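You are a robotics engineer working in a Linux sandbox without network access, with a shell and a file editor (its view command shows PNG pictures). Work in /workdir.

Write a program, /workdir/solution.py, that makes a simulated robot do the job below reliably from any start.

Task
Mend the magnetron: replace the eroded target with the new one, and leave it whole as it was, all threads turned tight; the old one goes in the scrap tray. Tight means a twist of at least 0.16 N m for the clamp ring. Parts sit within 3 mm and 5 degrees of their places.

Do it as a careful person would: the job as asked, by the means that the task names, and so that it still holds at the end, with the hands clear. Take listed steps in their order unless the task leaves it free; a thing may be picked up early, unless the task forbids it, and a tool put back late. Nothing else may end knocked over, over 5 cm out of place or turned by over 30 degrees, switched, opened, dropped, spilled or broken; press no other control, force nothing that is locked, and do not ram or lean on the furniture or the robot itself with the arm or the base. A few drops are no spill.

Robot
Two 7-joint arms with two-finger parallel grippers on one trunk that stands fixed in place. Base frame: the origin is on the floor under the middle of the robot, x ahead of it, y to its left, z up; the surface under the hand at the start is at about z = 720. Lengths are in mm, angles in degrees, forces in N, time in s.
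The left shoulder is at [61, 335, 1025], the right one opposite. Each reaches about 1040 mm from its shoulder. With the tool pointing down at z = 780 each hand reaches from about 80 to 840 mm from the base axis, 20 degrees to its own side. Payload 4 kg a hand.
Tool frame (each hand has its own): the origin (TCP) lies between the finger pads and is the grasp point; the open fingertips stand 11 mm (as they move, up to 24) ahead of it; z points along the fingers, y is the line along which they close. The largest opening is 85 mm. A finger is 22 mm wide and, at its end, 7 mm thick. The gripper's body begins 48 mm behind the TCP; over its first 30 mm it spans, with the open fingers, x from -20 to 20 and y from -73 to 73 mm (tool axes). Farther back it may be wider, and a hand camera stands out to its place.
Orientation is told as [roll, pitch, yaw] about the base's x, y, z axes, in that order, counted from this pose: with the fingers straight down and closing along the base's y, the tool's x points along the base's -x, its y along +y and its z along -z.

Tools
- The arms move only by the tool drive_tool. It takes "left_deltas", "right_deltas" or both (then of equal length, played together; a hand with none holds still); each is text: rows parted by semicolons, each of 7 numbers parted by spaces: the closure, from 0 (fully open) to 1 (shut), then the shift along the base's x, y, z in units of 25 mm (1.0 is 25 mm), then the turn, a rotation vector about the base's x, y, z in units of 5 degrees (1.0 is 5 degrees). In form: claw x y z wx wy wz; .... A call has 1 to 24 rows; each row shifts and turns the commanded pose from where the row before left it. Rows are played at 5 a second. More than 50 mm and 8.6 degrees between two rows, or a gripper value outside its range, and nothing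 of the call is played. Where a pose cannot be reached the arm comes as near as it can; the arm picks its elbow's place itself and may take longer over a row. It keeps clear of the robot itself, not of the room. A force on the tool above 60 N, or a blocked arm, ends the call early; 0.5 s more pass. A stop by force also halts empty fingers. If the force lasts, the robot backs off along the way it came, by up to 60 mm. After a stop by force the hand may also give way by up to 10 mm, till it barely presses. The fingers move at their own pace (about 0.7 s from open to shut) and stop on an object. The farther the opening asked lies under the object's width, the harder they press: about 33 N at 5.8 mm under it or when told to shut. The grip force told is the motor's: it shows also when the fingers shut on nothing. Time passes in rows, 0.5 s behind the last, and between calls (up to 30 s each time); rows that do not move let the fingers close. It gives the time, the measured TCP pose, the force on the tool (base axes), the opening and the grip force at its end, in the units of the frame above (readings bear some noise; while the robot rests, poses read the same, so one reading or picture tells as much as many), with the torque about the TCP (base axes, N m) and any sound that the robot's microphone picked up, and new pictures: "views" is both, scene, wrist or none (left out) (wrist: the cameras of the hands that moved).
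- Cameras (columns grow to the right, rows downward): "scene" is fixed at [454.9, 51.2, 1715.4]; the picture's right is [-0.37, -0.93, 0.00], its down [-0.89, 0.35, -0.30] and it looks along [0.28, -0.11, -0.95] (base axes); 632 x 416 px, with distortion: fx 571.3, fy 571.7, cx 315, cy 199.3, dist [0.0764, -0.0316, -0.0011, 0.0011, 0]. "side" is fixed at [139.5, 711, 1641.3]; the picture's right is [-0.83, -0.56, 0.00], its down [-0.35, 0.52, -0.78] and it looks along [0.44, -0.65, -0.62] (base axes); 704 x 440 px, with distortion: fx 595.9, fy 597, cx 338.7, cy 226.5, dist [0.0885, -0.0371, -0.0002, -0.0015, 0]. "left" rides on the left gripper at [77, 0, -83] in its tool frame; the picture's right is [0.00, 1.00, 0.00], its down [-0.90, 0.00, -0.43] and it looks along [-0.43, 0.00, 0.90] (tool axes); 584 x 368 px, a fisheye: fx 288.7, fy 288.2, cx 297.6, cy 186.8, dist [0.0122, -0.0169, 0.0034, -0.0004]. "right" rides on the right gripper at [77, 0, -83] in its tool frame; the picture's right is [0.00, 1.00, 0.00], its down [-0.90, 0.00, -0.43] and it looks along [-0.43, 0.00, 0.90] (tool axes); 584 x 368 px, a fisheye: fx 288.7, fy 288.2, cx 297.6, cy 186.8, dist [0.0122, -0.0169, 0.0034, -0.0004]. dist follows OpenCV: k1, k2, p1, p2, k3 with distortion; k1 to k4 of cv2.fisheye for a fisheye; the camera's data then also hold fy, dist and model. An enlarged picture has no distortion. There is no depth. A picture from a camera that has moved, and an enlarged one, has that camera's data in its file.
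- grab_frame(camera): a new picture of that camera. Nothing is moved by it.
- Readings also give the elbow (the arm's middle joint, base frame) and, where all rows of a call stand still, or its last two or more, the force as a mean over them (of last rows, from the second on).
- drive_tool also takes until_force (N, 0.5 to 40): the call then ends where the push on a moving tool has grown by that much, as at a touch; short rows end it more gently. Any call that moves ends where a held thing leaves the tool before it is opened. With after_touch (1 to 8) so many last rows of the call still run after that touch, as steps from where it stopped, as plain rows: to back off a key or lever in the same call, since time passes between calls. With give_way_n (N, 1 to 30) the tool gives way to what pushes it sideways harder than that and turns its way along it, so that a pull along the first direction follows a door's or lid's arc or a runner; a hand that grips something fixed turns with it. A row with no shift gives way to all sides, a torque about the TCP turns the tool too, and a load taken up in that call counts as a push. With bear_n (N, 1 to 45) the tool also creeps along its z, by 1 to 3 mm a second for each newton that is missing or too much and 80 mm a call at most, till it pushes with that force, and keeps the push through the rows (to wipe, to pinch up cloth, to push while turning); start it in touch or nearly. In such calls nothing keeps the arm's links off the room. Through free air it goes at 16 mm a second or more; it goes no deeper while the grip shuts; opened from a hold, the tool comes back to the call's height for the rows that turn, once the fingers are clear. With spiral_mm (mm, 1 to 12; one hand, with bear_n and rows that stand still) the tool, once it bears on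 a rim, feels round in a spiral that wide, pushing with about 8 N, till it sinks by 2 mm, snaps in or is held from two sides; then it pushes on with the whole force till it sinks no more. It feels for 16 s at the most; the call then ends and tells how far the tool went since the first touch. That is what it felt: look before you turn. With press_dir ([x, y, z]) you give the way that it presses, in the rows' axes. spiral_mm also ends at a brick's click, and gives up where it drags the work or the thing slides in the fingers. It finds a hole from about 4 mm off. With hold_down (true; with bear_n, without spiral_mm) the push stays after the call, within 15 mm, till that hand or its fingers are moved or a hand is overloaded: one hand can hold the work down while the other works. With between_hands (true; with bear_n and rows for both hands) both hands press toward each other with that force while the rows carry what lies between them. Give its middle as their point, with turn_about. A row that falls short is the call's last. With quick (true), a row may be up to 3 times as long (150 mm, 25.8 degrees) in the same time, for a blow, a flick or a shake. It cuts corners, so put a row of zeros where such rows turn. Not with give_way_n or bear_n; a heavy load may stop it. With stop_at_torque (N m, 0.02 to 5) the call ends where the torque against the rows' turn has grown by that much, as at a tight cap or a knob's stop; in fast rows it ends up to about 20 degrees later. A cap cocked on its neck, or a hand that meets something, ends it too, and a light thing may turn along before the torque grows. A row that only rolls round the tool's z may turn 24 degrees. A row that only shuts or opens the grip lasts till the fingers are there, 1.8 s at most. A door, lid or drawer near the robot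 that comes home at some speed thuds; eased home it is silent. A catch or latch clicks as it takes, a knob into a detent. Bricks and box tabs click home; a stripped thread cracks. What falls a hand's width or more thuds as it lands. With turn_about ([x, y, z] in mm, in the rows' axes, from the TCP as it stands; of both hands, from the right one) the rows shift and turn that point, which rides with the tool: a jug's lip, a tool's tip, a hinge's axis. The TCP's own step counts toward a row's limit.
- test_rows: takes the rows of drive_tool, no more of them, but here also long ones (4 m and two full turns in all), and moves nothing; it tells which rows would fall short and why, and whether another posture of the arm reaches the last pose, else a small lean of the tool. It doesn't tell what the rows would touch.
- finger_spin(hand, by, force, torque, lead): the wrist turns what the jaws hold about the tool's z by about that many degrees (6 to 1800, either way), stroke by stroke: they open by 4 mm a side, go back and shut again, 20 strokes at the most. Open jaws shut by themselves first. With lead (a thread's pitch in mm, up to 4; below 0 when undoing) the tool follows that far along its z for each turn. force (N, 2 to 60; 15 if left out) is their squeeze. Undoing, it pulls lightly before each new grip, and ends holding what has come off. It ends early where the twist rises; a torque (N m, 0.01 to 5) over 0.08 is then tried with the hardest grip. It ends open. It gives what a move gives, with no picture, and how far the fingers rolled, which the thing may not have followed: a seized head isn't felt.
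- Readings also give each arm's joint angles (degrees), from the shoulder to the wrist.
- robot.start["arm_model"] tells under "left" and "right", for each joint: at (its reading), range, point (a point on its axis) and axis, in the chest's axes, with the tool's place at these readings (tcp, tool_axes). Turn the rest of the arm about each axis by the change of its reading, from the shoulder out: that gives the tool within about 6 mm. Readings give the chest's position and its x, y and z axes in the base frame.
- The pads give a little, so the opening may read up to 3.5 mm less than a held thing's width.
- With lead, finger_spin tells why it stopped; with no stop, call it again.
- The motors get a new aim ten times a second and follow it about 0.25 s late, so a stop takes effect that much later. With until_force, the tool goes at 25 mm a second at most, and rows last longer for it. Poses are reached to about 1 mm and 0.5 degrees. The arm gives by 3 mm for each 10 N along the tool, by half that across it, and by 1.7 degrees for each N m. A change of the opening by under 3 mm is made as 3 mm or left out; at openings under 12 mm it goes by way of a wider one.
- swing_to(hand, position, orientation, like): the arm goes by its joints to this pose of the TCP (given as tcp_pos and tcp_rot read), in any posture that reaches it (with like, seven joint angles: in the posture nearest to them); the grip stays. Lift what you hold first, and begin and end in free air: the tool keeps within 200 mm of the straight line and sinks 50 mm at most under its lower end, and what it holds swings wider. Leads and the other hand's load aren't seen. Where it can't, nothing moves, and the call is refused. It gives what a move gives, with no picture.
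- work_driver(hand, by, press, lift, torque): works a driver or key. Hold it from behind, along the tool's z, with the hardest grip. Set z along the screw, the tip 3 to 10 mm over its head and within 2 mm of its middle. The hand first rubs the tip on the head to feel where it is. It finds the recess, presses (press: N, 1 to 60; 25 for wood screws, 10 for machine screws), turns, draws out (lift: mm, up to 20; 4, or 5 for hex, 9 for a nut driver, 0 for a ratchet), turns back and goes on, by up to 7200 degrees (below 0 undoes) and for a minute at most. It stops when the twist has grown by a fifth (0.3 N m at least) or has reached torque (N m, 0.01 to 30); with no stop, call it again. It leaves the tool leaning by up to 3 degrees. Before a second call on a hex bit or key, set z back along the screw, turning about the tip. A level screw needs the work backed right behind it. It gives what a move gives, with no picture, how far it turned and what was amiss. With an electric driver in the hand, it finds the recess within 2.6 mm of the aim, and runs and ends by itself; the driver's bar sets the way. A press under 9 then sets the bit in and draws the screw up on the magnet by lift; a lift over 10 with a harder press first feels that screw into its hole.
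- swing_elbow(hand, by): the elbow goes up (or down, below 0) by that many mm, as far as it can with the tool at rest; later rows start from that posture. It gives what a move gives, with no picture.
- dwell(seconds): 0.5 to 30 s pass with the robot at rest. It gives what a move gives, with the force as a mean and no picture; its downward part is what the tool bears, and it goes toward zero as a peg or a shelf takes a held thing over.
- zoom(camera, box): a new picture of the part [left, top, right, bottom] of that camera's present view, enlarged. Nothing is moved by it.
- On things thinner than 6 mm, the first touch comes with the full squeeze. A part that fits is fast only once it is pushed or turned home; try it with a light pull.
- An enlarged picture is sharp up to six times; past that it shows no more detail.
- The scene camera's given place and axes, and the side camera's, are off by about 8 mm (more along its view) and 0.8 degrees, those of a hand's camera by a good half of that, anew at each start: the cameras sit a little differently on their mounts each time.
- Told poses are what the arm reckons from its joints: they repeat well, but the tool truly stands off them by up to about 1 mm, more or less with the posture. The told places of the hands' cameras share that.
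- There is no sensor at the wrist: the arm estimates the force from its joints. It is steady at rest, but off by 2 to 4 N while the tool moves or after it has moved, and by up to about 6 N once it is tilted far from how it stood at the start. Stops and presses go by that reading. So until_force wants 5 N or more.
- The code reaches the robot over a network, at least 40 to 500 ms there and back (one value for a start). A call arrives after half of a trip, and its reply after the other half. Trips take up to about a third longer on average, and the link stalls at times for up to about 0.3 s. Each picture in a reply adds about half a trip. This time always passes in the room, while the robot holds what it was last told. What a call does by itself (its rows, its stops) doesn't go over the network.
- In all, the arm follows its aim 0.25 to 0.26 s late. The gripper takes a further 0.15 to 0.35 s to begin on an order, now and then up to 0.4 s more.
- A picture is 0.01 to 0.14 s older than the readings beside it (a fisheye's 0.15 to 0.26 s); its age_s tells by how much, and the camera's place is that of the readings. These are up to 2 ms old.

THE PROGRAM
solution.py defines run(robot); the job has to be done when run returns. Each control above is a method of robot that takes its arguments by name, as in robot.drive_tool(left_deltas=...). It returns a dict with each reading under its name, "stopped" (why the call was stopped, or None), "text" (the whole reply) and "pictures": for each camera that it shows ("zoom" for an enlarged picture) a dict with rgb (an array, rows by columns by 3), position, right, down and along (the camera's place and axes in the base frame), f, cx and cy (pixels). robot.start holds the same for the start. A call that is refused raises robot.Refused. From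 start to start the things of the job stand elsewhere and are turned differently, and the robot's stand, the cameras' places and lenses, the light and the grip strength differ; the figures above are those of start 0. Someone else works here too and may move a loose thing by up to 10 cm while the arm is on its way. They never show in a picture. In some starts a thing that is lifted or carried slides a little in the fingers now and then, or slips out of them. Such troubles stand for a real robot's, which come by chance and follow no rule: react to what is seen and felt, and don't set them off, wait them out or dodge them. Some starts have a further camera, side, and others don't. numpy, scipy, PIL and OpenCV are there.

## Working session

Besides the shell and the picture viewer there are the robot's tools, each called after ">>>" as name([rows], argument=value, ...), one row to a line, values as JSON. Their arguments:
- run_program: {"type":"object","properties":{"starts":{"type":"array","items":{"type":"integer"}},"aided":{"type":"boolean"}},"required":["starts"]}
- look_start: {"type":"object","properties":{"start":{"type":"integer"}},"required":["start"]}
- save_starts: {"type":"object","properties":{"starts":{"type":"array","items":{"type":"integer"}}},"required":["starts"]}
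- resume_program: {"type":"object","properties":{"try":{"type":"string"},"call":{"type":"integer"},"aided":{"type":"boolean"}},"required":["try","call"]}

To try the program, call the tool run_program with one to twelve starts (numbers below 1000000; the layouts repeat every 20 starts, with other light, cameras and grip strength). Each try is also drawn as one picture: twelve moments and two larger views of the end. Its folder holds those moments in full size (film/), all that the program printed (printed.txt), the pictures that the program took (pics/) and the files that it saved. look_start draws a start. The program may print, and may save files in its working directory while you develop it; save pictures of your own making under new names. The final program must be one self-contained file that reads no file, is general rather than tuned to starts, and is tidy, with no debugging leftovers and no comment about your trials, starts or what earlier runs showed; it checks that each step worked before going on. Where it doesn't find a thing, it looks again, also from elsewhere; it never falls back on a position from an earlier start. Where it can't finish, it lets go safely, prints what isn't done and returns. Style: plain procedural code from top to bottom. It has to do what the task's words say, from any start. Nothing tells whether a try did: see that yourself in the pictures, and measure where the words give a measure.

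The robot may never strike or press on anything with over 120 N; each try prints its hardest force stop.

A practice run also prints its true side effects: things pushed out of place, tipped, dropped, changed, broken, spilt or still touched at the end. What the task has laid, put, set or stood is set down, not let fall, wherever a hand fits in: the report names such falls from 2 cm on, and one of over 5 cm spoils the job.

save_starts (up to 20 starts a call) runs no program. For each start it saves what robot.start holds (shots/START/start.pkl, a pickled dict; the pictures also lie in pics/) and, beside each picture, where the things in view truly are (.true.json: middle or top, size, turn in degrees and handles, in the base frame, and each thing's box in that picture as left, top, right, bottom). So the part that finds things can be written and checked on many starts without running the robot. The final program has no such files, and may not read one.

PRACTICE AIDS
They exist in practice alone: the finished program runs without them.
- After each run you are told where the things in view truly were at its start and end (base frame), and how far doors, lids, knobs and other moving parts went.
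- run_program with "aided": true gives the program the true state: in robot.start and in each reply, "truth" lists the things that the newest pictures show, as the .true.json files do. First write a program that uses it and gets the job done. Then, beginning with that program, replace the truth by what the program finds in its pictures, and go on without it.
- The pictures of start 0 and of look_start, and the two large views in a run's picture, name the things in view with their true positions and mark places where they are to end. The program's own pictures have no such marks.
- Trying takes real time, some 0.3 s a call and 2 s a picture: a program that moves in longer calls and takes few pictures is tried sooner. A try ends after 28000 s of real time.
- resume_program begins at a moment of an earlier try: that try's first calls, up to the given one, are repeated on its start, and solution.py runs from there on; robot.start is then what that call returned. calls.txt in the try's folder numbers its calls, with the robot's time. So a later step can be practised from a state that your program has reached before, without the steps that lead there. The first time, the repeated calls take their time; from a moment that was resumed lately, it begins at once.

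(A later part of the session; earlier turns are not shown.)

>>> run_program(starts=[1000,1001,1002,1003,1004,1005,1006,1007,1008,1009,1010,1011])

```text
start 1000: the program ran to its end; ended at 532 s after 280 calls; force stops 0; side effects: none; picture: runs/029_start1000/film.png
truly, at the start (base frame, mm): target middle [590.0, -210.0, 748.0], turned -90.0 degrees; ground shield middle [600.0, -40.0, 775.0], turned -90.0 degrees; gun chimney middle [600.0, -40.0, 815.0], turned -90.0 degrees; clamp ring middle [600.0, -40.0, 784.0], turned -90.0 degrees; eroded target middle [600.0, -40.0, 786.0], turned -90.0 degrees; scrap top [746.0, -127.0, 724.0], turned -90.0 degrees; thumb nut middle [555.0, 310.0, 726.0], turned -90.0 degrees; coated wafer middle [555.0, -450.0, 755.0], turned 0.0 degrees; dummy wafer middle [585.0, -450.0, 755.0], turned 0.0 degrees; baffle disc middle [615.0, -450.0, 755.0], turned 0.0 degrees; water cap middle [640.0, 340.0, 731.0], turned -90.0 degrees; thumb nut middle [555.0, 375.0, 726.0], turned -90.0 degrees; coated wafer middle [645.0, -450.0, 755.0], turned 0.0 degrees; coated wafer middle [675.0, -450.0, 755.0], turned 0.0 degrees; ceramic insulator middle [555.0, 445.0, 729.0], turned -90.0 degrees; scrap tray middle [746.0, -127.0, 732.0], turned -90.0 degrees
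truly, at the end (base frame, mm): target middle [600.0, -40.0, 786.0], turned -90.0 degrees; ground shield middle [600.0, -39.0, 775.0], turned -90.0 degrees; gun chimney middle [600.0, -39.0, 815.0], turned -90.0 degrees; clamp ring middle [600.0, -40.0, 784.0], turned -86.0 degrees; eroded target middle [733.0, -131.0, 728.0], turned -90.0 degrees; scrap top [746.0, -127.0, 724.0], turned -90.0 degrees; coated wafer middle [555.0, -450.0, 755.0], turned 0.0 degrees; dummy wafer middle [585.0, -450.0, 755.0], turned 0.0 degrees; ceramic insulator middle [555.0, 445.0, 729.0], turned -90.0 degrees; thumb nut middle [555.0, 375.0, 726.0], turned -90.0 degrees; baffle disc middle [615.0, -450.0, 755.0], turned 0.0 degrees; ceramic insulator middle [555.0, 505.0, 729.0], turned -90.0 degrees; thumb nut middle [555.0, 310.0, 726.0], turned -90.0 degrees; coated wafer middle [645.0, -450.0, 755.0], turned 0.0 degrees; emitter block middle [630.0, 455.0, 727.0], turned -86.0 degrees; coated wafer middle [675.0, -450.0, 755.0], turned 0.0 degrees
The magnetron has its new target and is whole again; the eroded one is in the scrap tray.

start 1001: the program ran to its end; ended at 492 s after 278 calls; force stops 0; side effects: none; picture: runs/029_start1001/film.png
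truly, at the start (base frame, mm): target middle [640.0, -260.0, 748.0], turned -90.0 degrees; ground shield middle [650.0, -90.0, 775.0], turned -90.0 degrees; gun chimney middle [650.0, -90.0, 815.0], turned -90.0 degrees; clamp ring middle [650.0, -90.0, 784.0], turned -90.0 degrees; eroded target middle [650.0, -90.0, 786.0], turned -90.0 degrees; scrap top [678.0, 34.0, 724.0], turned -105.0 degrees; thumb nut middle [605.0, 260.0, 726.0], turned -90.0 degrees; scrap tray middle [678.0, 34.0, 732.0], turned -105.0 degrees; coated wafer middle [605.0, -500.0, 755.0], turned 0.0 degrees; thumb nut middle [605.0, 325.0, 726.0], turned -90.0 degrees; dummy wafer middle [635.0, -500.0, 755.0], turned 0.0 degrees; baffle disc middle [665.0, -500.0, 755.0], turned 0.0 degrees; water cap middle [690.0, 290.0, 731.0], turned -90.0 degrees; coated wafer middle [695.0, -500.0, 755.0], turned 0.0 degrees; ceramic insulator middle [605.0, 395.0, 729.0], turned -90.0 degrees
truly, at the end (base frame, mm): target middle [650.0, -90.0, 786.0], turned -88.0 degrees; ground shield middle [651.0, -90.0, 775.0], turned -90.0 degrees; gun chimney middle [650.0, -90.0, 815.0], turned -90.0 degrees; clamp ring middle [650.0, -90.0, 784.0], turned -91.0 degrees; eroded target middle [668.0, 27.0, 728.0], turned -90.0 degrees; scrap top [678.0, 34.0, 724.0], turned -105.0 degrees; coated wafer middle [605.0, -500.0, 755.0], turned 0.0 degrees; ceramic insulator middle [605.0, 455.0, 729.0], turned -90.0 degrees; dummy wafer middle [635.0, -500.0, 755.0], turned 0.0 degrees; ceramic insulator middle [605.0, 395.0, 729.0], turned -90.0 degrees; thumb nut middle [605.0, 325.0, 726.0], turned -90.0 degrees; baffle disc middle [665.0, -500.0, 755.0], turned 0.0 degrees; thumb nut middle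 [605.0, 260.0, 726.0], turned -90.0 degrees; coated wafer middle [695.0, -500.0, 755.0], turned 0.0 degrees; emitter block middle [680.0, 405.0, 727.0], turned -86.0 degrees; coated wafer middle [725.0, -500.0, 755.0], turned 0.0 degrees
The magnetron has its new target and is whole again; the eroded one is in the scrap tray.

start 1002: the program ran to its end; ended at 538 s after 282 calls; force stops 0; side effects: none; picture: runs/029_start1002/film.png
truly, at the start (base frame, mm): target middle [590.0, -60.0, 748.0], turned -90.0 degrees; ground shield middle [600.0, 110.0, 775.0], turned -90.0 degrees; gun chimney middle [600.0, 110.0, 815.0], turned -90.0 degrees; clamp ring middle [600.0, 110.0, 784.0], turned -90.0 degrees; eroded target middle [600.0, 110.0, 786.0], turned -90.0 degrees; scrap top [604.0, 247.0, 724.0], turned -95.0 degrees; coated wafer middle [555.0, -300.0, 755.0], turned 0.0 degrees; dummy wafer middle [585.0, -300.0, 755.0], turned 0.0 degrees; scrap tray middle [604.0, 247.0, 732.0], turned -95.0 degrees; baffle disc middle [615.0, -300.0, 755.0], turned 0.0 degrees; thumb nut middle [555.0, 460.0, 726.0], turned -90.0 degrees; coated wafer middle [645.0, -300.0, 755.0], turned 0.0 degrees; coated wafer middle [675.0, -300.0, 755.0], turned 0.0 degrees; thumb nut middle [555.0, 525.0, 726.0], turned -90.0 degrees; water cap middle [640.0, 490.0, 731.0], turned -90.0 degrees
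truly, at the end (base frame, mm): target middle [600.0, 110.0, 786.0], turned -90.0 degrees; ground shield middle [601.0, 110.0, 775.0], turned -90.0 degrees; gun chimney middle [600.0, 109.0, 815.0], turned -90.0 degrees; clamp ring middle [600.0, 110.0, 784.0], turned -87.0 degrees; eroded target middle [603.0, 244.0, 728.0], turned -88.0 degrees; scrap top [604.0, 247.0, 724.0], turned -95.0 degrees; coated wafer middle [555.0, -300.0, 755.0], turned 0.0 degrees; thumb nut middle [555.0, 460.0, 726.0], turned -90.0 degrees; thumb nut middle [555.0, 525.0, 726.0], turned -90.0 degrees; dummy wafer middle [585.0, -300.0, 755.0], turned 0.0 degrees; baffle disc middle [615.0, -300.0, 755.0], turned 0.0 degrees; water cap middle [640.0, 490.0, 731.0], turned -90.0 degrees; coated wafer middle [645.0, -300.0, 755.0], turned 0.0 degrees; coated wafer middle [675.0, -300.0, 755.0], turned 0.0 degrees; scrap tray middle [604.0, 247.0, 732.0], turned -95.0 degrees; emitter block middle [630.0, 605.0, 727.0], turned -86.0 degrees
The magnetron has its new target and is whole again; the eroded one is in the scrap tray.

start 1003: the program ran to its end; ended at 573 s after 283 calls; force stops 0; side effects: none; picture: runs/029_start1003/film.png
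truly, at the start (base frame, mm): target middle [540.0, -210.0, 748.0], turned -90.0 degrees; ground shield middle [550.0, -40.0, 775.0], turned -90.0 degrees; gun chimney middle [550.0, -40.0, 815.0], turned -90.0 degrees; clamp ring middle [550.0, -40.0, 784.0], turned -90.0 degrees; eroded target middle [550.0, -40.0, 786.0], turned -90.0 degrees; scrap top [533.0, 149.0, 724.0], turned -65.0 degrees; scrap tray middle [533.0, 149.0, 732.0], turned -65.0 degrees; thumb nut middle [505.0, 310.0, 726.0], turned -90.0 degrees; thumb nut middle [505.0, 375.0, 726.0], turned -90.0 degrees; water cap middle [590.0, 340.0, 731.0], turned -90.0 degrees; coated wafer middle [505.0, -450.0, 755.0], turned 0.0 degrees; dummy wafer middle [535.0, -450.0, 755.0], turned 0.0 degrees; ceramic insulator middle [505.0, 445.0, 729.0], turned -90.0 degrees; baffle disc middle [565.0, -450.0, 755.0], turned 0.0 degrees
truly, at the end (base frame, mm): target middle [550.0, -40.0, 786.0], turned -90.0 degrees; ground shield middle [550.0, -40.0, 775.0], turned -90.0 degrees; gun chimney middle [550.0, -40.0, 815.0], turned -90.0 degrees; clamp ring middle [550.0, -40.0, 784.0], turned -88.0 degrees; eroded target middle [532.0, 147.0, 728.0], turned -90.0 degrees; scrap top [533.0, 149.0, 724.0], turned -65.0 degrees; coated wafer middle [505.0, -450.0, 755.0], turned 0.0 degrees; dummy wafer middle [535.0, -450.0, 755.0], turned 0.0 degrees; baffle disc middle [565.0, -450.0, 755.0], turned 0.0 degrees; ceramic insulator middle [505.0, 445.0, 729.0], turned -90.0 degrees; thumb nut middle [505.0, 375.0, 726.0], turned -90.0 degrees; coated wafer middle [595.0, -450.0, 755.0], turned 0.0 degrees; thumb nut middle [505.0, 310.0, 726.0], turned -90.0 degrees; coated wafer middle [625.0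, -450.0, 755.0], turned 0.0 degrees; emitter block middle [580.0, 455.0, 727.0], turned -86.0 degrees; water cap middle [590.0, 340.0, 731.0], turned -90.0 degrees
The magnetron has its new target and is whole again; the eroded one is in the scrap tray.

start 1004: the program ran to its end; ended at 590 s after 280 calls; force stops 0; side effects: none; picture: runs/029_start1004/film.png
truly, at the start (base frame, mm): target middle [590.0, -210.0, 748.0], turned -90.0 degrees; ground shield middle [600.0, -40.0, 775.0], turned -90.0 degrees; gun chimney middle [600.0, -40.0, 815.0], turned -90.0 degrees; clamp ring middle [600.0, -40.0, 784.0], turned -90.0 degrees; eroded target middle [600.0, -40.0, 786.0], turned -90.0 degrees; scrap top [707.0, 108.0, 724.0], turned -80.0 degrees; thumb nut middle [555.0, 310.0, 726.0], turned -90.0 degrees; thumb nut middle [555.0, 375.0, 726.0], turned -90.0 degrees; water cap middle [640.0, 340.0, 731.0], turned -90.0 degrees; scrap tray middle [707.0, 108.0, 732.0], turned -80.0 degrees; ceramic insulator middle [555.0, 445.0, 729.0], turned -90.0 degrees; emitter block middle [630.0, 455.0, 727.0], turned -86.0 degrees; ceramic insulator middle [555.0, 505.0, 729.0], turned -90.0 degrees; pole piece middle [755.0, 425.0, 758.0], turned 90.0 degrees; coated wafer middle [555.0, -450.0, 755.0], turned 0.0 degrees; dummy wafer middle [585.0, -450.0, 755.0], turned 0.0 degrees
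truly, at the end (base frame, mm): target middle [600.0, -40.0, 786.0], turned -90.0 degrees; ground shield middle [600.0, -40.0, 775.0], turned -93.0 degrees; gun chimney middle [600.0, -40.0, 815.0], turned -90.0 degrees; clamp ring middle [600.0, -40.0, 784.0], turned -88.0 degrees; eroded target middle [704.0, 106.0, 728.0], turned -90.0 degrees; scrap top [707.0, 108.0, 724.0], turned -80.0 degrees; coated wafer middle [555.0, -450.0, 755.0], turned 0.0 degrees; dummy wafer middle [585.0, -450.0, 755.0], turned 0.0 degrees; ceramic insulator middle [555.0, 445.0, 729.0], turned -90.0 degrees; thumb nut middle [555.0, 375.0, 726.0], turned -90.0 degrees; baffle disc middle [615.0, -450.0, 755.0], turned 0.0 degrees; ceramic insulator middle [555.0, 505.0, 729.0], turned -90.0 degrees; thumb nut middle [555.0, 310.0, 726.0], turned -90.0 degrees; coated wafer middle [645.0, -450.0, 755.0], turned 0.0 degrees; emitter block middle [630.0, 455.0, 727.0], turned -86.0 degrees; coated wafer middle [675.0, -450.0, 755.0], turned 0.0 degrees
The magnetron has its new target and is whole again; the eroded one is in the scrap tray.

start 1005: the program ran to its end; ended at 576 s after 318 calls; force stops 0; side effects: none; picture: runs/029_start1005/film.png
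truly, at the start (base frame, mm): target middle [640.0, -260.0, 748.0], turned -90.0 degrees; ground shield middle [650.0, -90.0, 775.0], turned -90.0 degrees; gun chimney middle [650.0, -90.0, 815.0], turned -90.0 degrees; clamp ring middle [650.0, -90.0, 784.0], turned -90.0 degrees; eroded target middle [650.0, -90.0, 786.0], turned -90.0 degrees; scrap top [752.0, -174.0, 724.0], turned -118.0 degrees; coated wafer middle [605.0, -500.0, 755.0], turned 0.0 degrees; thumb nut middle [605.0, 260.0, 726.0], turned -90.0 degrees; dummy wafer middle [635.0, -500.0, 755.0], turned 0.0 degrees; baffle disc middle [665.0, -500.0, 755.0], turned 0.0 degrees; water cap middle [690.0, 290.0, 731.0], turned -90.0 degrees
truly, at the end (base frame, mm): target middle [650.0, -90.0, 786.0], turned -90.0 degrees; ground shield middle [651.0, -90.0, 775.0], turned -90.0 degrees; gun chimney middle [650.0, -90.0, 815.0], turned -90.0 degrees; clamp ring middle [650.0, -90.0, 784.0], turned -89.0 degrees; eroded target middle [745.0, -176.0, 728.0], turned -110.0 degrees; scrap top [755.0, -175.0, 724.0], turned -117.0 degrees; coated wafer middle [605.0, -500.0, 755.0], turned 0.0 degrees; ceramic insulator middle [605.0, 455.0, 729.0], turned -90.0 degrees; dummy wafer middle [635.0, -500.0, 755.0], turned 0.0 degrees; ceramic insulator middle [605.0, 395.0, 729.0], turned -90.0 degrees; thumb nut middle [605.0, 325.0, 726.0], turned -90.0 degrees; baffle disc middle [665.0, -500.0, 755.0], turned 0.0 degrees; thumb nut middle [605.0, 260.0, 726.0], turned -90.0 degrees; coated wafer middle [695.0, -500.0, 755.0], turned 0.0 degrees; emitter block middle [680.0, 405.0, 727.0], turned -86.0 degrees; coated wafer middle [725.0, -500.0, 755.0], turned 0.0 degrees
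The magnetron has its new target and is whole again; the eroded one is in the scrap tray.

start 1006: the program ran to its end; ended at 591 s after 297 calls; force stops 0; side effects: none; picture: runs/029_start1006/film.png
truly, at the start (base frame, mm): target middle [590.0, -110.0, 748.0], turned -90.0 degrees; ground shield middle [600.0, 60.0, 775.0], turned -90.0 degrees; gun chimney middle [600.0, 60.0, 815.0], turned -90.0 degrees; clamp ring middle [600.0, 60.0, 784.0], turned -90.0 degrees; eroded target middle [600.0, 60.0, 786.0], turned -90.0 degrees; scrap top [552.0, 247.0, 724.0], turned -73.0 degrees; scrap tray middle [552.0, 247.0, 732.0], turned -73.0 degrees; coated wafer middle [555.0, -350.0, 755.0], turned 0.0 degrees; dummy wafer middle [585.0, -350.0, 755.0], turned 0.0 degrees; baffle disc middle [615.0, -350.0, 755.0], turned 0.0 degrees; coated wafer middle [645.0, -350.0, 755.0], turned 0.0 degrees; thumb nut middle [555.0, 410.0, 726.0], turned -90.0 degrees; coated wafer middle [675.0, -350.0, 755.0], turned 0.0 degrees; thumb nut middle [555.0, 475.0, 726.0], turned -90.0 degrees; water cap middle [640.0, 440.0, 731.0], turned -90.0 degrees; ceramic insulator middle [555.0, 545.0, 729.0], turned -90.0 degrees
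truly, at the end (base frame, mm): target middle [600.0, 59.0, 786.0], turned -90.0 degrees; ground shield middle [600.0, 59.0, 775.0], turned -90.0 degrees; gun chimney middle [599.0, 60.0, 815.0], turned -90.0 degrees; clamp ring middle [600.0, 60.0, 784.0], turned -87.0 degrees; eroded target middle [551.0, 246.0, 728.0], turned -88.0 degrees; scrap top [552.0, 247.0, 724.0], turned -73.0 degrees; coated wafer middle [555.0, -350.0, 755.0], turned 0.0 degrees; dummy wafer middle [585.0, -350.0, 755.0], turned 0.0 degrees; thumb nut middle [555.0, 410.0, 726.0], turned -90.0 degrees; thumb nut middle [555.0, 475.0, 726.0], turned -90.0 degrees; baffle disc middle [615.0, -350.0, 755.0], turned 0.0 degrees; ceramic insulator middle [555.0, 545.0, 729.0], turned -90.0 degrees; coated wafer middle [645.0, -350.0, 755.0], turned 0.0 degrees; water cap middle [640.0, 440.0, 731.0], turned -90.0 degrees; ceramic insulator middle [555.0, 605.0, 729.0], turned -90.0 degrees; scrap tray middle [552.0, 247.0, 732.0], turned -73.0 degrees
The magnetron has its new target and is whole again; the eroded one is in the scrap tray.

start 1007: the program ran to its end; ended at 570 s after 284 calls; force stops 0; side effects: none; picture: runs/029_start1007/film.png
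truly, at the start (base frame, mm): target middle [640.0, -110.0, 748.0], turned -90.0 degrees; ground shield middle [650.0, 60.0, 775.0], turned -90.0 degrees; gun chimney middle [650.0, 60.0, 815.0], turned -90.0 degrees; clamp ring middle [650.0, 60.0, 784.0], turned -90.0 degrees; eroded target middle [650.0, 60.0, 786.0], turned -90.0 degrees; scrap top [731.0, 208.0, 724.0], turned -83.0 degrees; coated wafer middle [605.0, -350.0, 755.0], turned 0.0 degrees; dummy wafer middle [635.0, -350.0, 755.0], turned 0.0 degrees; baffle disc middle [665.0, -350.0, 755.0], turned 0.0 degrees; coated wafer middle [695.0, -350.0, 755.0], turned 0.0 degrees; thumb nut middle [605.0, 410.0, 726.0], turned -90.0 degrees; coated wafer middle [725.0, -350.0, 755.0], turned 0.0 degrees; thumb nut middle [605.0, 475.0, 726.0], turned -90.0 degrees; scrap tray middle [731.0, 208.0, 732.0], turned -83.0 degrees; water cap middle [690.0, 440.0, 731.0], turned -90.0 degrees; ceramic insulator middle [605.0, 545.0, 729.0], turned -90.0 degrees
truly, at the end (base frame, mm): target middle [650.0, 60.0, 786.0], turned -90.0 degrees; ground shield middle [651.0, 60.0, 775.0], turned -90.0 degrees; gun chimney middle [650.0, 60.0, 815.0], turned -90.0 degrees; clamp ring middle [650.0, 60.0, 784.0], turned -89.0 degrees; eroded target middle [727.0, 206.0, 728.0], turned -89.0 degrees; scrap top [731.0, 208.0, 724.0], turned -83.0 degrees; coated wafer middle [605.0, -350.0, 755.0], turned 0.0 degrees; thumb nut middle [605.0, 410.0, 726.0], turned -90.0 degrees; dummy wafer middle [635.0, -350.0, 755.0], turned 0.0 degrees; thumb nut middle [605.0, 475.0, 726.0], turned -90.0 degrees; ceramic insulator middle [605.0, 545.0, 729.0], turned -90.0 degrees; baffle disc middle [665.0, -350.0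, 755.0], turned 0.0 degrees; ceramic insulator middle [605.0, 605.0, 729.0], turned -90.0 degrees; coated wafer middle [695.0, -350.0, 755.0], turned 0.0 degrees; water cap middle [690.0, 440.0, 731.0], turned -90.0 degrees; coated wafer middle [725.0, -350.0, 755.0], turned 0.0 degrees
The magnetron has its new target and is whole again; the eroded one is in the scrap tray.

start 1008: the program ran to its end; ended at 570 s after 283 calls; force stops 0; side effects: none; picture: runs/029_start1008/film.png
truly, at the start (base frame, mm): target middle [590.0, -210.0, 748.0], turned -90.0 degrees; ground shield middle [600.0, -40.0, 775.0], turned -90.0 degrees; gun chimney middle [600.0, -40.0, 815.0], turned -90.0 degrees; clamp ring middle [600.0, -40.0, 784.0], turned -90.0 degrees; eroded target middle [600.0, -40.0, 786.0], turned -90.0 degrees; scrap top [545.0, 179.0, 724.0], turned -81.0 degrees; scrap tray middle [545.0, 179.0, 732.0], turned -81.0 degrees; thumb nut middle [555.0, 310.0, 726.0], turned -90.0 degrees; thumb nut middle [555.0, 375.0, 726.0], turned -90.0 degrees; water cap middle [640.0, 340.0, 731.0], turned -90.0 degrees; coated wafer middle [555.0, -450.0, 755.0], turned 0.0 degrees; dummy wafer middle [585.0, -450.0, 755.0], turned 0.0 degrees; baffle disc middle [615.0, -450.0, 755.0], turned 0.0 degrees; coated wafer middle [645.0, -450.0, 755.0], turned 0.0 degrees; ceramic insulator middle [555.0, 445.0, 729.0], turned -90.0 degrees; coated wafer middle [675.0, -450.0, 755.0], turned 0.0 degrees
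truly, at the end (base frame, mm): target middle [600.0, -40.0, 786.0], turned -90.0 degrees; ground shield middle [601.0, -40.0, 775.0], turned -92.0 degrees; gun chimney middle [601.0, -40.0, 815.0], turned -90.0 degrees; clamp ring middle [600.0, -40.0, 784.0], turned -86.0 degrees; eroded target middle [538.0, 167.0, 728.0], turned -90.0 degrees; scrap top [545.0, 179.0, 724.0], turned -81.0 degrees; coated wafer middle [555.0, -450.0, 755.0], turned 0.0 degrees; dummy wafer middle [585.0, -450.0, 755.0], turned 0.0 degrees; ceramic insulator middle [555.0, 445.0, 729.0], turned -90.0 degrees; baffle disc middle [615.0, -450.0, 755.0], turned 0.0 degrees; thumb nut middle [555.0, 375.0, 726.0], turned -90.0 degrees; ceramic insulator middle [555.0, 505.0, 729.0], turned -90.0 degrees; thumb nut middle [555.0, 310.0, 726.0], turned -90.0 degrees; coated wafer middle [645.0, -450.0, 755.0], turned 0.0 degrees; emitter block middle [630.0, 455.0, 727.0], turned -86.0 degrees; coated wafer middle [675.0, -450.0, 755.0], turned 0.0 degrees
The magnetron has its new target and is whole again; the eroded one is in the scrap tray.

start 1009: the program ran to its end; ended at 545 s after 279 calls; force stops 0; side effects: none; picture: runs/029_start1009/film.png
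truly, at the start (base frame, mm): target middle [590.0, -110.0, 748.0], turned -90.0 degrees; ground shield middle [600.0, 60.0, 775.0], turned -90.0 degrees; gun chimney middle [600.0, 60.0, 815.0], turned -90.0 degrees; clamp ring middle [600.0, 60.0, 784.0], turned -90.0 degrees; eroded target middle [600.0, 60.0, 786.0], turned -90.0 degrees; scrap top [588.0, 214.0, 724.0], turned -119.0 degrees; scrap tray middle [588.0, 214.0, 732.0], turned -119.0 degrees; thumb nut middle [555.0, 410.0, 726.0], turned -90.0 degrees; thumb nut middle [555.0, 475.0, 726.0], turned -90.0 degrees; water cap middle [640.0, 440.0, 731.0], turned -90.0 degrees; coated wafer middle [555.0, -350.0, 755.0], turned 0.0 degrees; ceramic insulator middle [555.0, 545.0, 729.0], turned -90.0 degrees; dummy wafer middle [585.0, -350.0, 755.0], turned 0.0 degrees; baffle disc middle [615.0, -350.0, 755.0], turned 0.0 degrees; coated wafer middle [645.0, -350.0, 755.0], turned 0.0 degrees; emitter block middle [630.0, 555.0, 727.0], turned -86.0 degrees
truly, at the end (base frame, mm): target middle [600.0, 60.0, 786.0], turned -90.0 degrees; ground shield middle [600.0, 60.0, 775.0], turned -90.0 degrees; gun chimney middle [600.0, 60.0, 815.0], turned -90.0 degrees; clamp ring middle [600.0, 60.0, 784.0], turned -95.0 degrees; eroded target middle [587.0, 212.0, 728.0], turned -90.0 degrees; scrap top [588.0, 214.0, 724.0], turned -119.0 degrees; coated wafer middle [555.0, -350.0, 755.0], turned 0.0 degrees; dummy wafer middle [585.0, -350.0, 755.0], turned 0.0 degrees; thumb nut middle [555.0, 410.0, 726.0], turned -90.0 degrees; thumb nut middle [555.0, 475.0, 726.0], turned -90.0 degrees; baffle disc middle [615.0, -350.0, 755.0], turned 0.0 degrees; ceramic insulator middle [555.0,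 545.0, 729.0], turned -90.0 degrees; coated wafer middle [645.0, -350.0, 755.0], turned 0.0 degrees; water cap middle [640.0, 440.0, 731.0], turned -90.0 degrees; ceramic insulator middle [555.0, 605.0, 729.0], turned -90.0 degrees; coated wafer middle [675.0, -350.0, 755.0], turned 0.0 degrees
The magnetron has its new target and is whole again; the eroded one is in the scrap tray.

start 1010: the program ran to its end; ended at 536 s after 285 calls; force stops 0; side effects: none; picture: runs/029_start1010/film.png
truly, at the start (base frame, mm): target middle [640.0, -110.0, 748.0], turned -90.0 degrees; ground shield middle [650.0, 60.0, 775.0], turned -90.0 degrees; gun chimney middle [650.0, 60.0, 815.0], turned -90.0 degrees; clamp ring middle [650.0, 60.0, 784.0], turned -90.0 degrees; eroded target middle [650.0, 60.0, 786.0], turned -90.0 degrees; scrap top [679.0, 222.0, 724.0], turned -107.0 degrees; coated wafer middle [605.0, -350.0, 755.0], turned 0.0 degrees; thumb nut middle [605.0, 410.0, 726.0], turned -90.0 degrees; dummy wafer middle [635.0, -350.0, 755.0], turned 0.0 degrees; scrap tray middle [679.0, 222.0, 732.0], turned -107.0 degrees; baffle disc middle [665.0, -350.0, 755.0], turned 0.0 degrees; coated wafer middle [695.0, -350.0, 755.0], turned 0.0 degrees; thumb nut middle [605.0, 475.0, 726.0], turned -90.0 degrees; coated wafer middle [725.0, -350.0, 755.0], turned 0.0 degrees; water cap middle [690.0, 440.0, 731.0], turned -90.0 degrees; ceramic insulator middle [605.0, 545.0, 729.0], turned -90.0 degrees
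truly, at the end (base frame, mm): target middle [650.0, 60.0, 786.0], turned -90.0 degrees; ground shield middle [650.0, 59.0, 775.0], turned -90.0 degrees; gun chimney middle [650.0, 60.0, 815.0], turned -90.0 degrees; clamp ring middle [650.0, 60.0, 784.0], turned -87.0 degrees; eroded target middle [678.0, 219.0, 728.0], turned -89.0 degrees; scrap top [679.0, 222.0, 724.0], turned -107.0 degrees; coated wafer middle [605.0, -350.0, 755.0], turned 0.0 degrees; thumb nut middle [605.0, 410.0, 726.0], turned -90.0 degrees; dummy wafer middle [635.0, -350.0, 755.0], turned 0.0 degrees; thumb nut middle [605.0, 475.0, 726.0], turned -90.0 degrees; ceramic insulator middle [605.0, 545.0, 729.0], turned -90.0 degrees; baffle disc middle [665.0, -350.0, 755.0], turned 0.0 degrees; ceramic insulator middle [605.0, 605.0, 729.0], turned -90.0 degrees; coated wafer middle [695.0, -350.0, 755.0], turned 0.0 degrees; water cap middle [690.0, 440.0, 731.0], turned -90.0 degrees; coated wafer middle [725.0, -350.0, 755.0], turned 0.0 degrees
The magnetron has its new target and is whole again; the eroded one is in the scrap tray.

start 1011: the program ran to its end; ended at 592 s after 297 calls; force stops 0; side effects: none; picture: runs/029_start1011/film.png
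truly, at the start (base frame, mm): target middle [640.0, -260.0, 748.0], turned -90.0 degrees; ground shield middle [650.0, -90.0, 775.0], turned -90.0 degrees; gun chimney middle [650.0, -90.0, 815.0], turned -90.0 degrees; clamp ring middle [650.0, -90.0, 784.0], turned -90.0 degrees; eroded target middle [650.0, -90.0, 786.0], turned -90.0 degrees; scrap top [664.0, 78.0, 724.0], turned -83.0 degrees; coated wafer middle [605.0, -500.0, 755.0], turned 0.0 degrees; dummy wafer middle [635.0, -500.0, 755.0], turned 0.0 degrees; thumb nut middle [605.0, 260.0, 726.0], turned -90.0 degrees; scrap tray middle [664.0, 78.0, 732.0], turned -83.0 degrees; baffle disc middle [665.0, -500.0, 755.0], turned 0.0 degrees; coated wafer middle [695.0, -500.0, 755.0], turned 0.0 degrees; thumb nut middle [605.0, 325.0, 726.0], turned -90.0 degrees; water cap middle [690.0, 290.0, 731.0], turned -90.0 degrees; coated wafer middle [725.0, -500.0, 755.0], turned 0.0 degrees; ceramic insulator middle [605.0, 395.0, 729.0], turned -90.0 degrees
truly, at the end (base frame, mm): target middle [651.0, -90.0, 786.0], turned -90.0 degrees; ground shield middle [651.0, -90.0, 775.0], turned -90.0 degrees; gun chimney middle [650.0, -90.0, 815.0], turned -90.0 degrees; clamp ring middle [650.0, -90.0, 784.0], turned -88.0 degrees; eroded target middle [664.0, 74.0, 728.0], turned -90.0 degrees; scrap top [664.0, 78.0, 724.0], turned -83.0 degrees; coated wafer middle [605.0, -500.0, 755.0], turned 0.0 degrees; ceramic insulator middle [605.0, 455.0, 729.0], turned -90.0 degrees; ceramic insulator middle [605.0, 395.0, 729.0], turned -90.0 degrees; dummy wafer middle [635.0, -500.0, 755.0], turned 0.0 degrees; thumb nut middle [605.0, 325.0, 726.0], turned -90.0 degrees; baffle disc middle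 [665.0, -500.0, 755.0], turned 0.0 degrees; thumb nut middle [605.0, 260.0, 726.0], turned -90.0 degrees; coated wafer middle [695.0, -500.0, 755.0], turned 0.0 degrees; emitter block middle [680.0, 405.0, 727.0], turned -86.0 degrees; coated wafer middle [725.0, -500.0, 755.0], turned 0.0 degrees
The magnetron has its new target and is whole again; the eroded one is in the scrap tray.
```

```bash
cd /workdir && head -5 runs/029_start1005/calls.txt | cut -c1-250; for d in runs/029_*; do echo "== $d spins: $(grep -c finger_spin $d/calls.txt) left-the-tool: $(grep -c 'left the tool' $d/calls.txt)"; grep finger_spin $d/calls.txt | tail -1 | cut -c1-260; done; ls runs/029_start1005
```

```text
1 2.6 s drive_tool
2 6.6 s swing_to
3 8.2 s drive_tool
4 11.2 s drive_tool
5 12.0 s drive_tool
== runs/029_start1000 spins: 2 left-the-tool: 0
226 444.2 s finger_spin
== runs/029_start1001 spins: 2 left-the-tool: 0
225 413.7 s finger_spin
== runs/029_start1002 spins: 2 left-the-tool: 0
229 455.9 s finger_spin
== runs/029_start1003 spins: 2 left-the-tool: 0
230 483.5 s finger_spin
== runs/029_start1004 spins: 2 left-the-tool: 0
227 495.8 s finger_spin
== runs/029_start1005 spins: 2 left-the-tool: 0
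265 495.6 s finger_spin
== runs/029_start1006 spins: 2 left-the-tool: 0
227 472.4 s finger_spin
== runs/029_start1007 spins: 2 left-the-tool: 0
231 483.7 s finger_spin
== runs/029_start1008 spins: 2 left-the-tool: 0
229 478.6 s finger_spin
== runs/029_start1009 spins: 2 left-the-tool: 0
227 465.3 s finger_spin
== runs/029_start1010 spins: 2 left-the-tool: 0
232 454.9 s finger_spin
== runs/029_start1011 spins: 2 left-the-tool: 0
244 506.6 s finger_spin
calls.txt
film
film.png
pics
printed.txt
solution.py
```

View /workdir/runs/029_start1005/film.png

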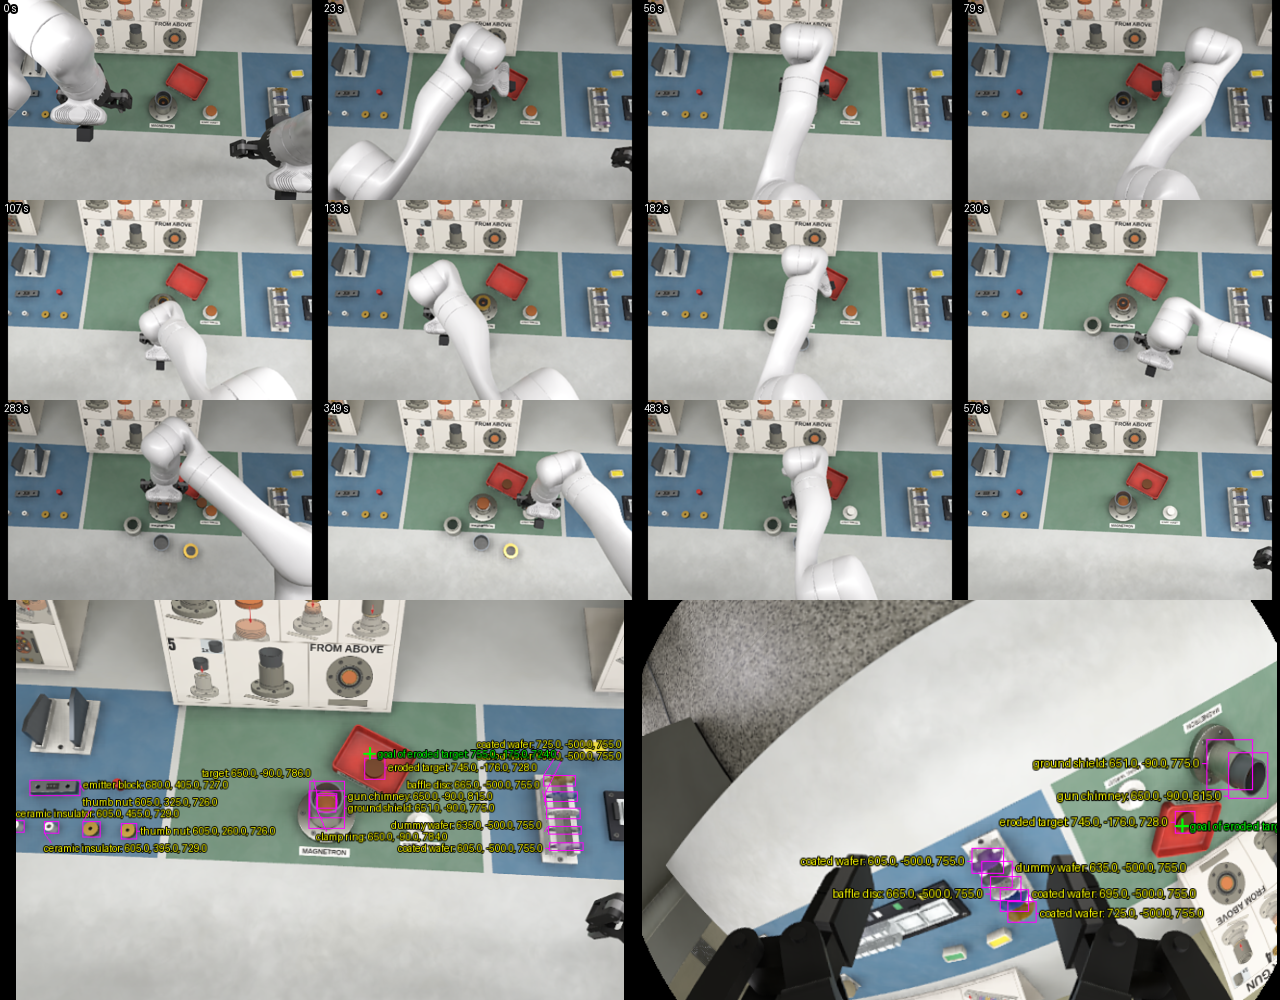

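```bash
cd /workdir && awk '$2>240 && $2<360' runs/029_start1005/calls.txt | awk '{printf "%s:%s:%s ", $1,$2,substr($4,1,5)}'; echo; ls runs/029_start1005/pics | grep png | tr '\n' ' '
```

```text
133:240.5:drive 134:241.6:dwell 135:241.7:zoom 136:243.2:drive 137:245.6:drive 138:247.3:drive 139:248.4:dwell 140:248.5:zoom 141:249.7:drive 142:250.5:drive 143:251.6:dwell 144:254.6:drive 145:256.3:drive 146:257.7:drive 147:259.3:drive 148:261.9:dwell 149:263.3:drive 150:264.5:drive 151:267.5:drive 152:268.6:dwell 153:268.7:zoom 154:270.9:drive 155:272.0:dwell 156:272.1:zoom 157:278.7:drive 158:279.5:drive 159:280.6:dwell 160:280.7:zoom 161:282.9:drive 162:284.0:dwell 163:284.1:zoom 164:289.2:drive 165:290.0:drive 166:291.1:dwell 167:291.1:grab_ 168:293.9:dwell 169:294.0:zoom 170:298.3:drive 171:299.1:drive 172:300.2:dwell 173:300.3:zoom 174:302.4:drive 175:303.5:dwell 176:303.6:zoom 177:308.6:drive 178:310.0:drive 179:311.1:dwell 180:314.1:drive 181:316.0:drive 182:319.8:drive 183:321.8:drive 184:322.9:dwell 185:323.0:grab_ 186:324.0:drive 187:324.9:drive 188:326.0:dwell 189:326.1:grab_ 190:327.4:dwell 191:331.4:drive 192:333.8:drive 193:334.9:drive 194:336.4:drive 195:337.3:drive 196:338.4:dwell 197:338.5:zoom 198:339.8:dwell 199:339.9:grab_ 200:341.4:drive 201:345.2:drive 202:346.4:drive 203:347.5:dwell 204:347.6:zoom 205:349.1:drive 206:349.9:drive 207:351.0:dwell 208:354.0:drive 209:355.2:drive 210:358.0:drive 
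000_left.png 000_right.png 000_scene.png 000_side.png 009_left.png 011_zoom.png 016_zoom.png 019_zoom.png 023_zoom.png 027_zoom.png 037_zoom.png 040_zoom.png 044_zoom.png 047_zoom.png 053_right.png 057_right.png 059_zoom.png 064_zoom.png 068_zoom.png 072_zoom.png 091_zoom.png 096_zoom.png 115_zoom.png 121_zoom.png 165_zoom.png 171_zoom.png 186_zoom.png 189_zoom.png 193_zoom.png 197_zoom.png 201_right.png 203_zoom.png 208_zoom.png 211_zoom.png 221_right.png 225_right.png 234_zoom.png 236_right.png 241_zoom.png 251_zoom.png 261_zoom.png 266_zoom.png 276_zoom.png 285_zoom.png 313_zoom.png 318_zoom.png 328_zoom.png 337_zoom.png 343_zoom.png 352_zoom.png 362_zoom.png 
```

```bash
cd /workdir && python3 - <<'E'
import cv2,numpy as np
p='runs/029_start1005/pics/'
ims=[cv2.resize(cv2.imread(p+n+'.png'),(300,300) if 'zoom' in n else (476,300)) for n in ('186_zoom','201_right','211_zoom','221_right','225_right','234_zoom')]
cv2.imwrite('pics/m1005.png',np.vstack([np.hstack(ims[:3]+[np.zeros((300,176,3),np.uint8)]),np.hstack(ims[3:])]))
E
for s in 1006 1011; do echo $s; awk '$3=="s" && $4=="dwell" && $2-p>2.3 && $2-p<2.9 {printf "%s:%s ", $1,$2} {p=$2}' runs/029_start$s/calls.txt; echo; ls runs/029_start$s/pics | grep png | tr '\n' ' '; echo; done
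```

```text
1006
47:84.8 
000_left.png 000_right.png 000_scene.png 000_side.png 010_left.png 012_zoom.png 017_zoom.png 021_zoom.png 025_zoom.png 028_zoom.png 038_zoom.png 041_zoom.png 045_zoom.png 049_zoom.png 054_right.png 058_right.png 060_zoom.png 065_zoom.png 069_zoom.png 073_zoom.png 093_zoom.png 098_zoom.png 116_zoom.png 122_zoom.png 167_zoom.png 174_zoom.png 184_left.png 192_zoom.png 195_left.png 200_zoom.png 210_zoom.png 220_zoom.png 225_zoom.png 235_zoom.png 244_zoom.png 273_zoom.png 279_zoom.png 282_zoom.png 285_zoom.png 288_left.png 290_zoom.png 295_zoom.png 298_zoom.png 308_zoom.png 317_zoom.png 322_zoom.png 332_zoom.png 341_zoom.png 
1011
46:83.6 
000_left.png 000_right.png 000_scene.png 000_side.png 009_left.png 011_zoom.png 016_zoom.png 020_zoom.png 024_zoom.png 027_zoom.png 037_zoom.png 040_zoom.png 044_zoom.png 048_zoom.png 053_right.png 057_right.png 059_zoom.png 064_zoom.png 068_zoom.png 073_zoom.png 092_zoom.png 097_zoom.png 116_zoom.png 122_zoom.png 166_zoom.png 172_zoom.png 192_zoom.png 202_left.png 211_zoom.png 213_left.png 220_zoom.png 229_zoom.png 239_zoom.png 244_zoom.png 254_zoom.png 264_zoom.png 292_zoom.png 298_zoom.png 307_zoom.png 317_zoom.png 322_zoom.png 331_zoom.png 341_zoom.png 
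```

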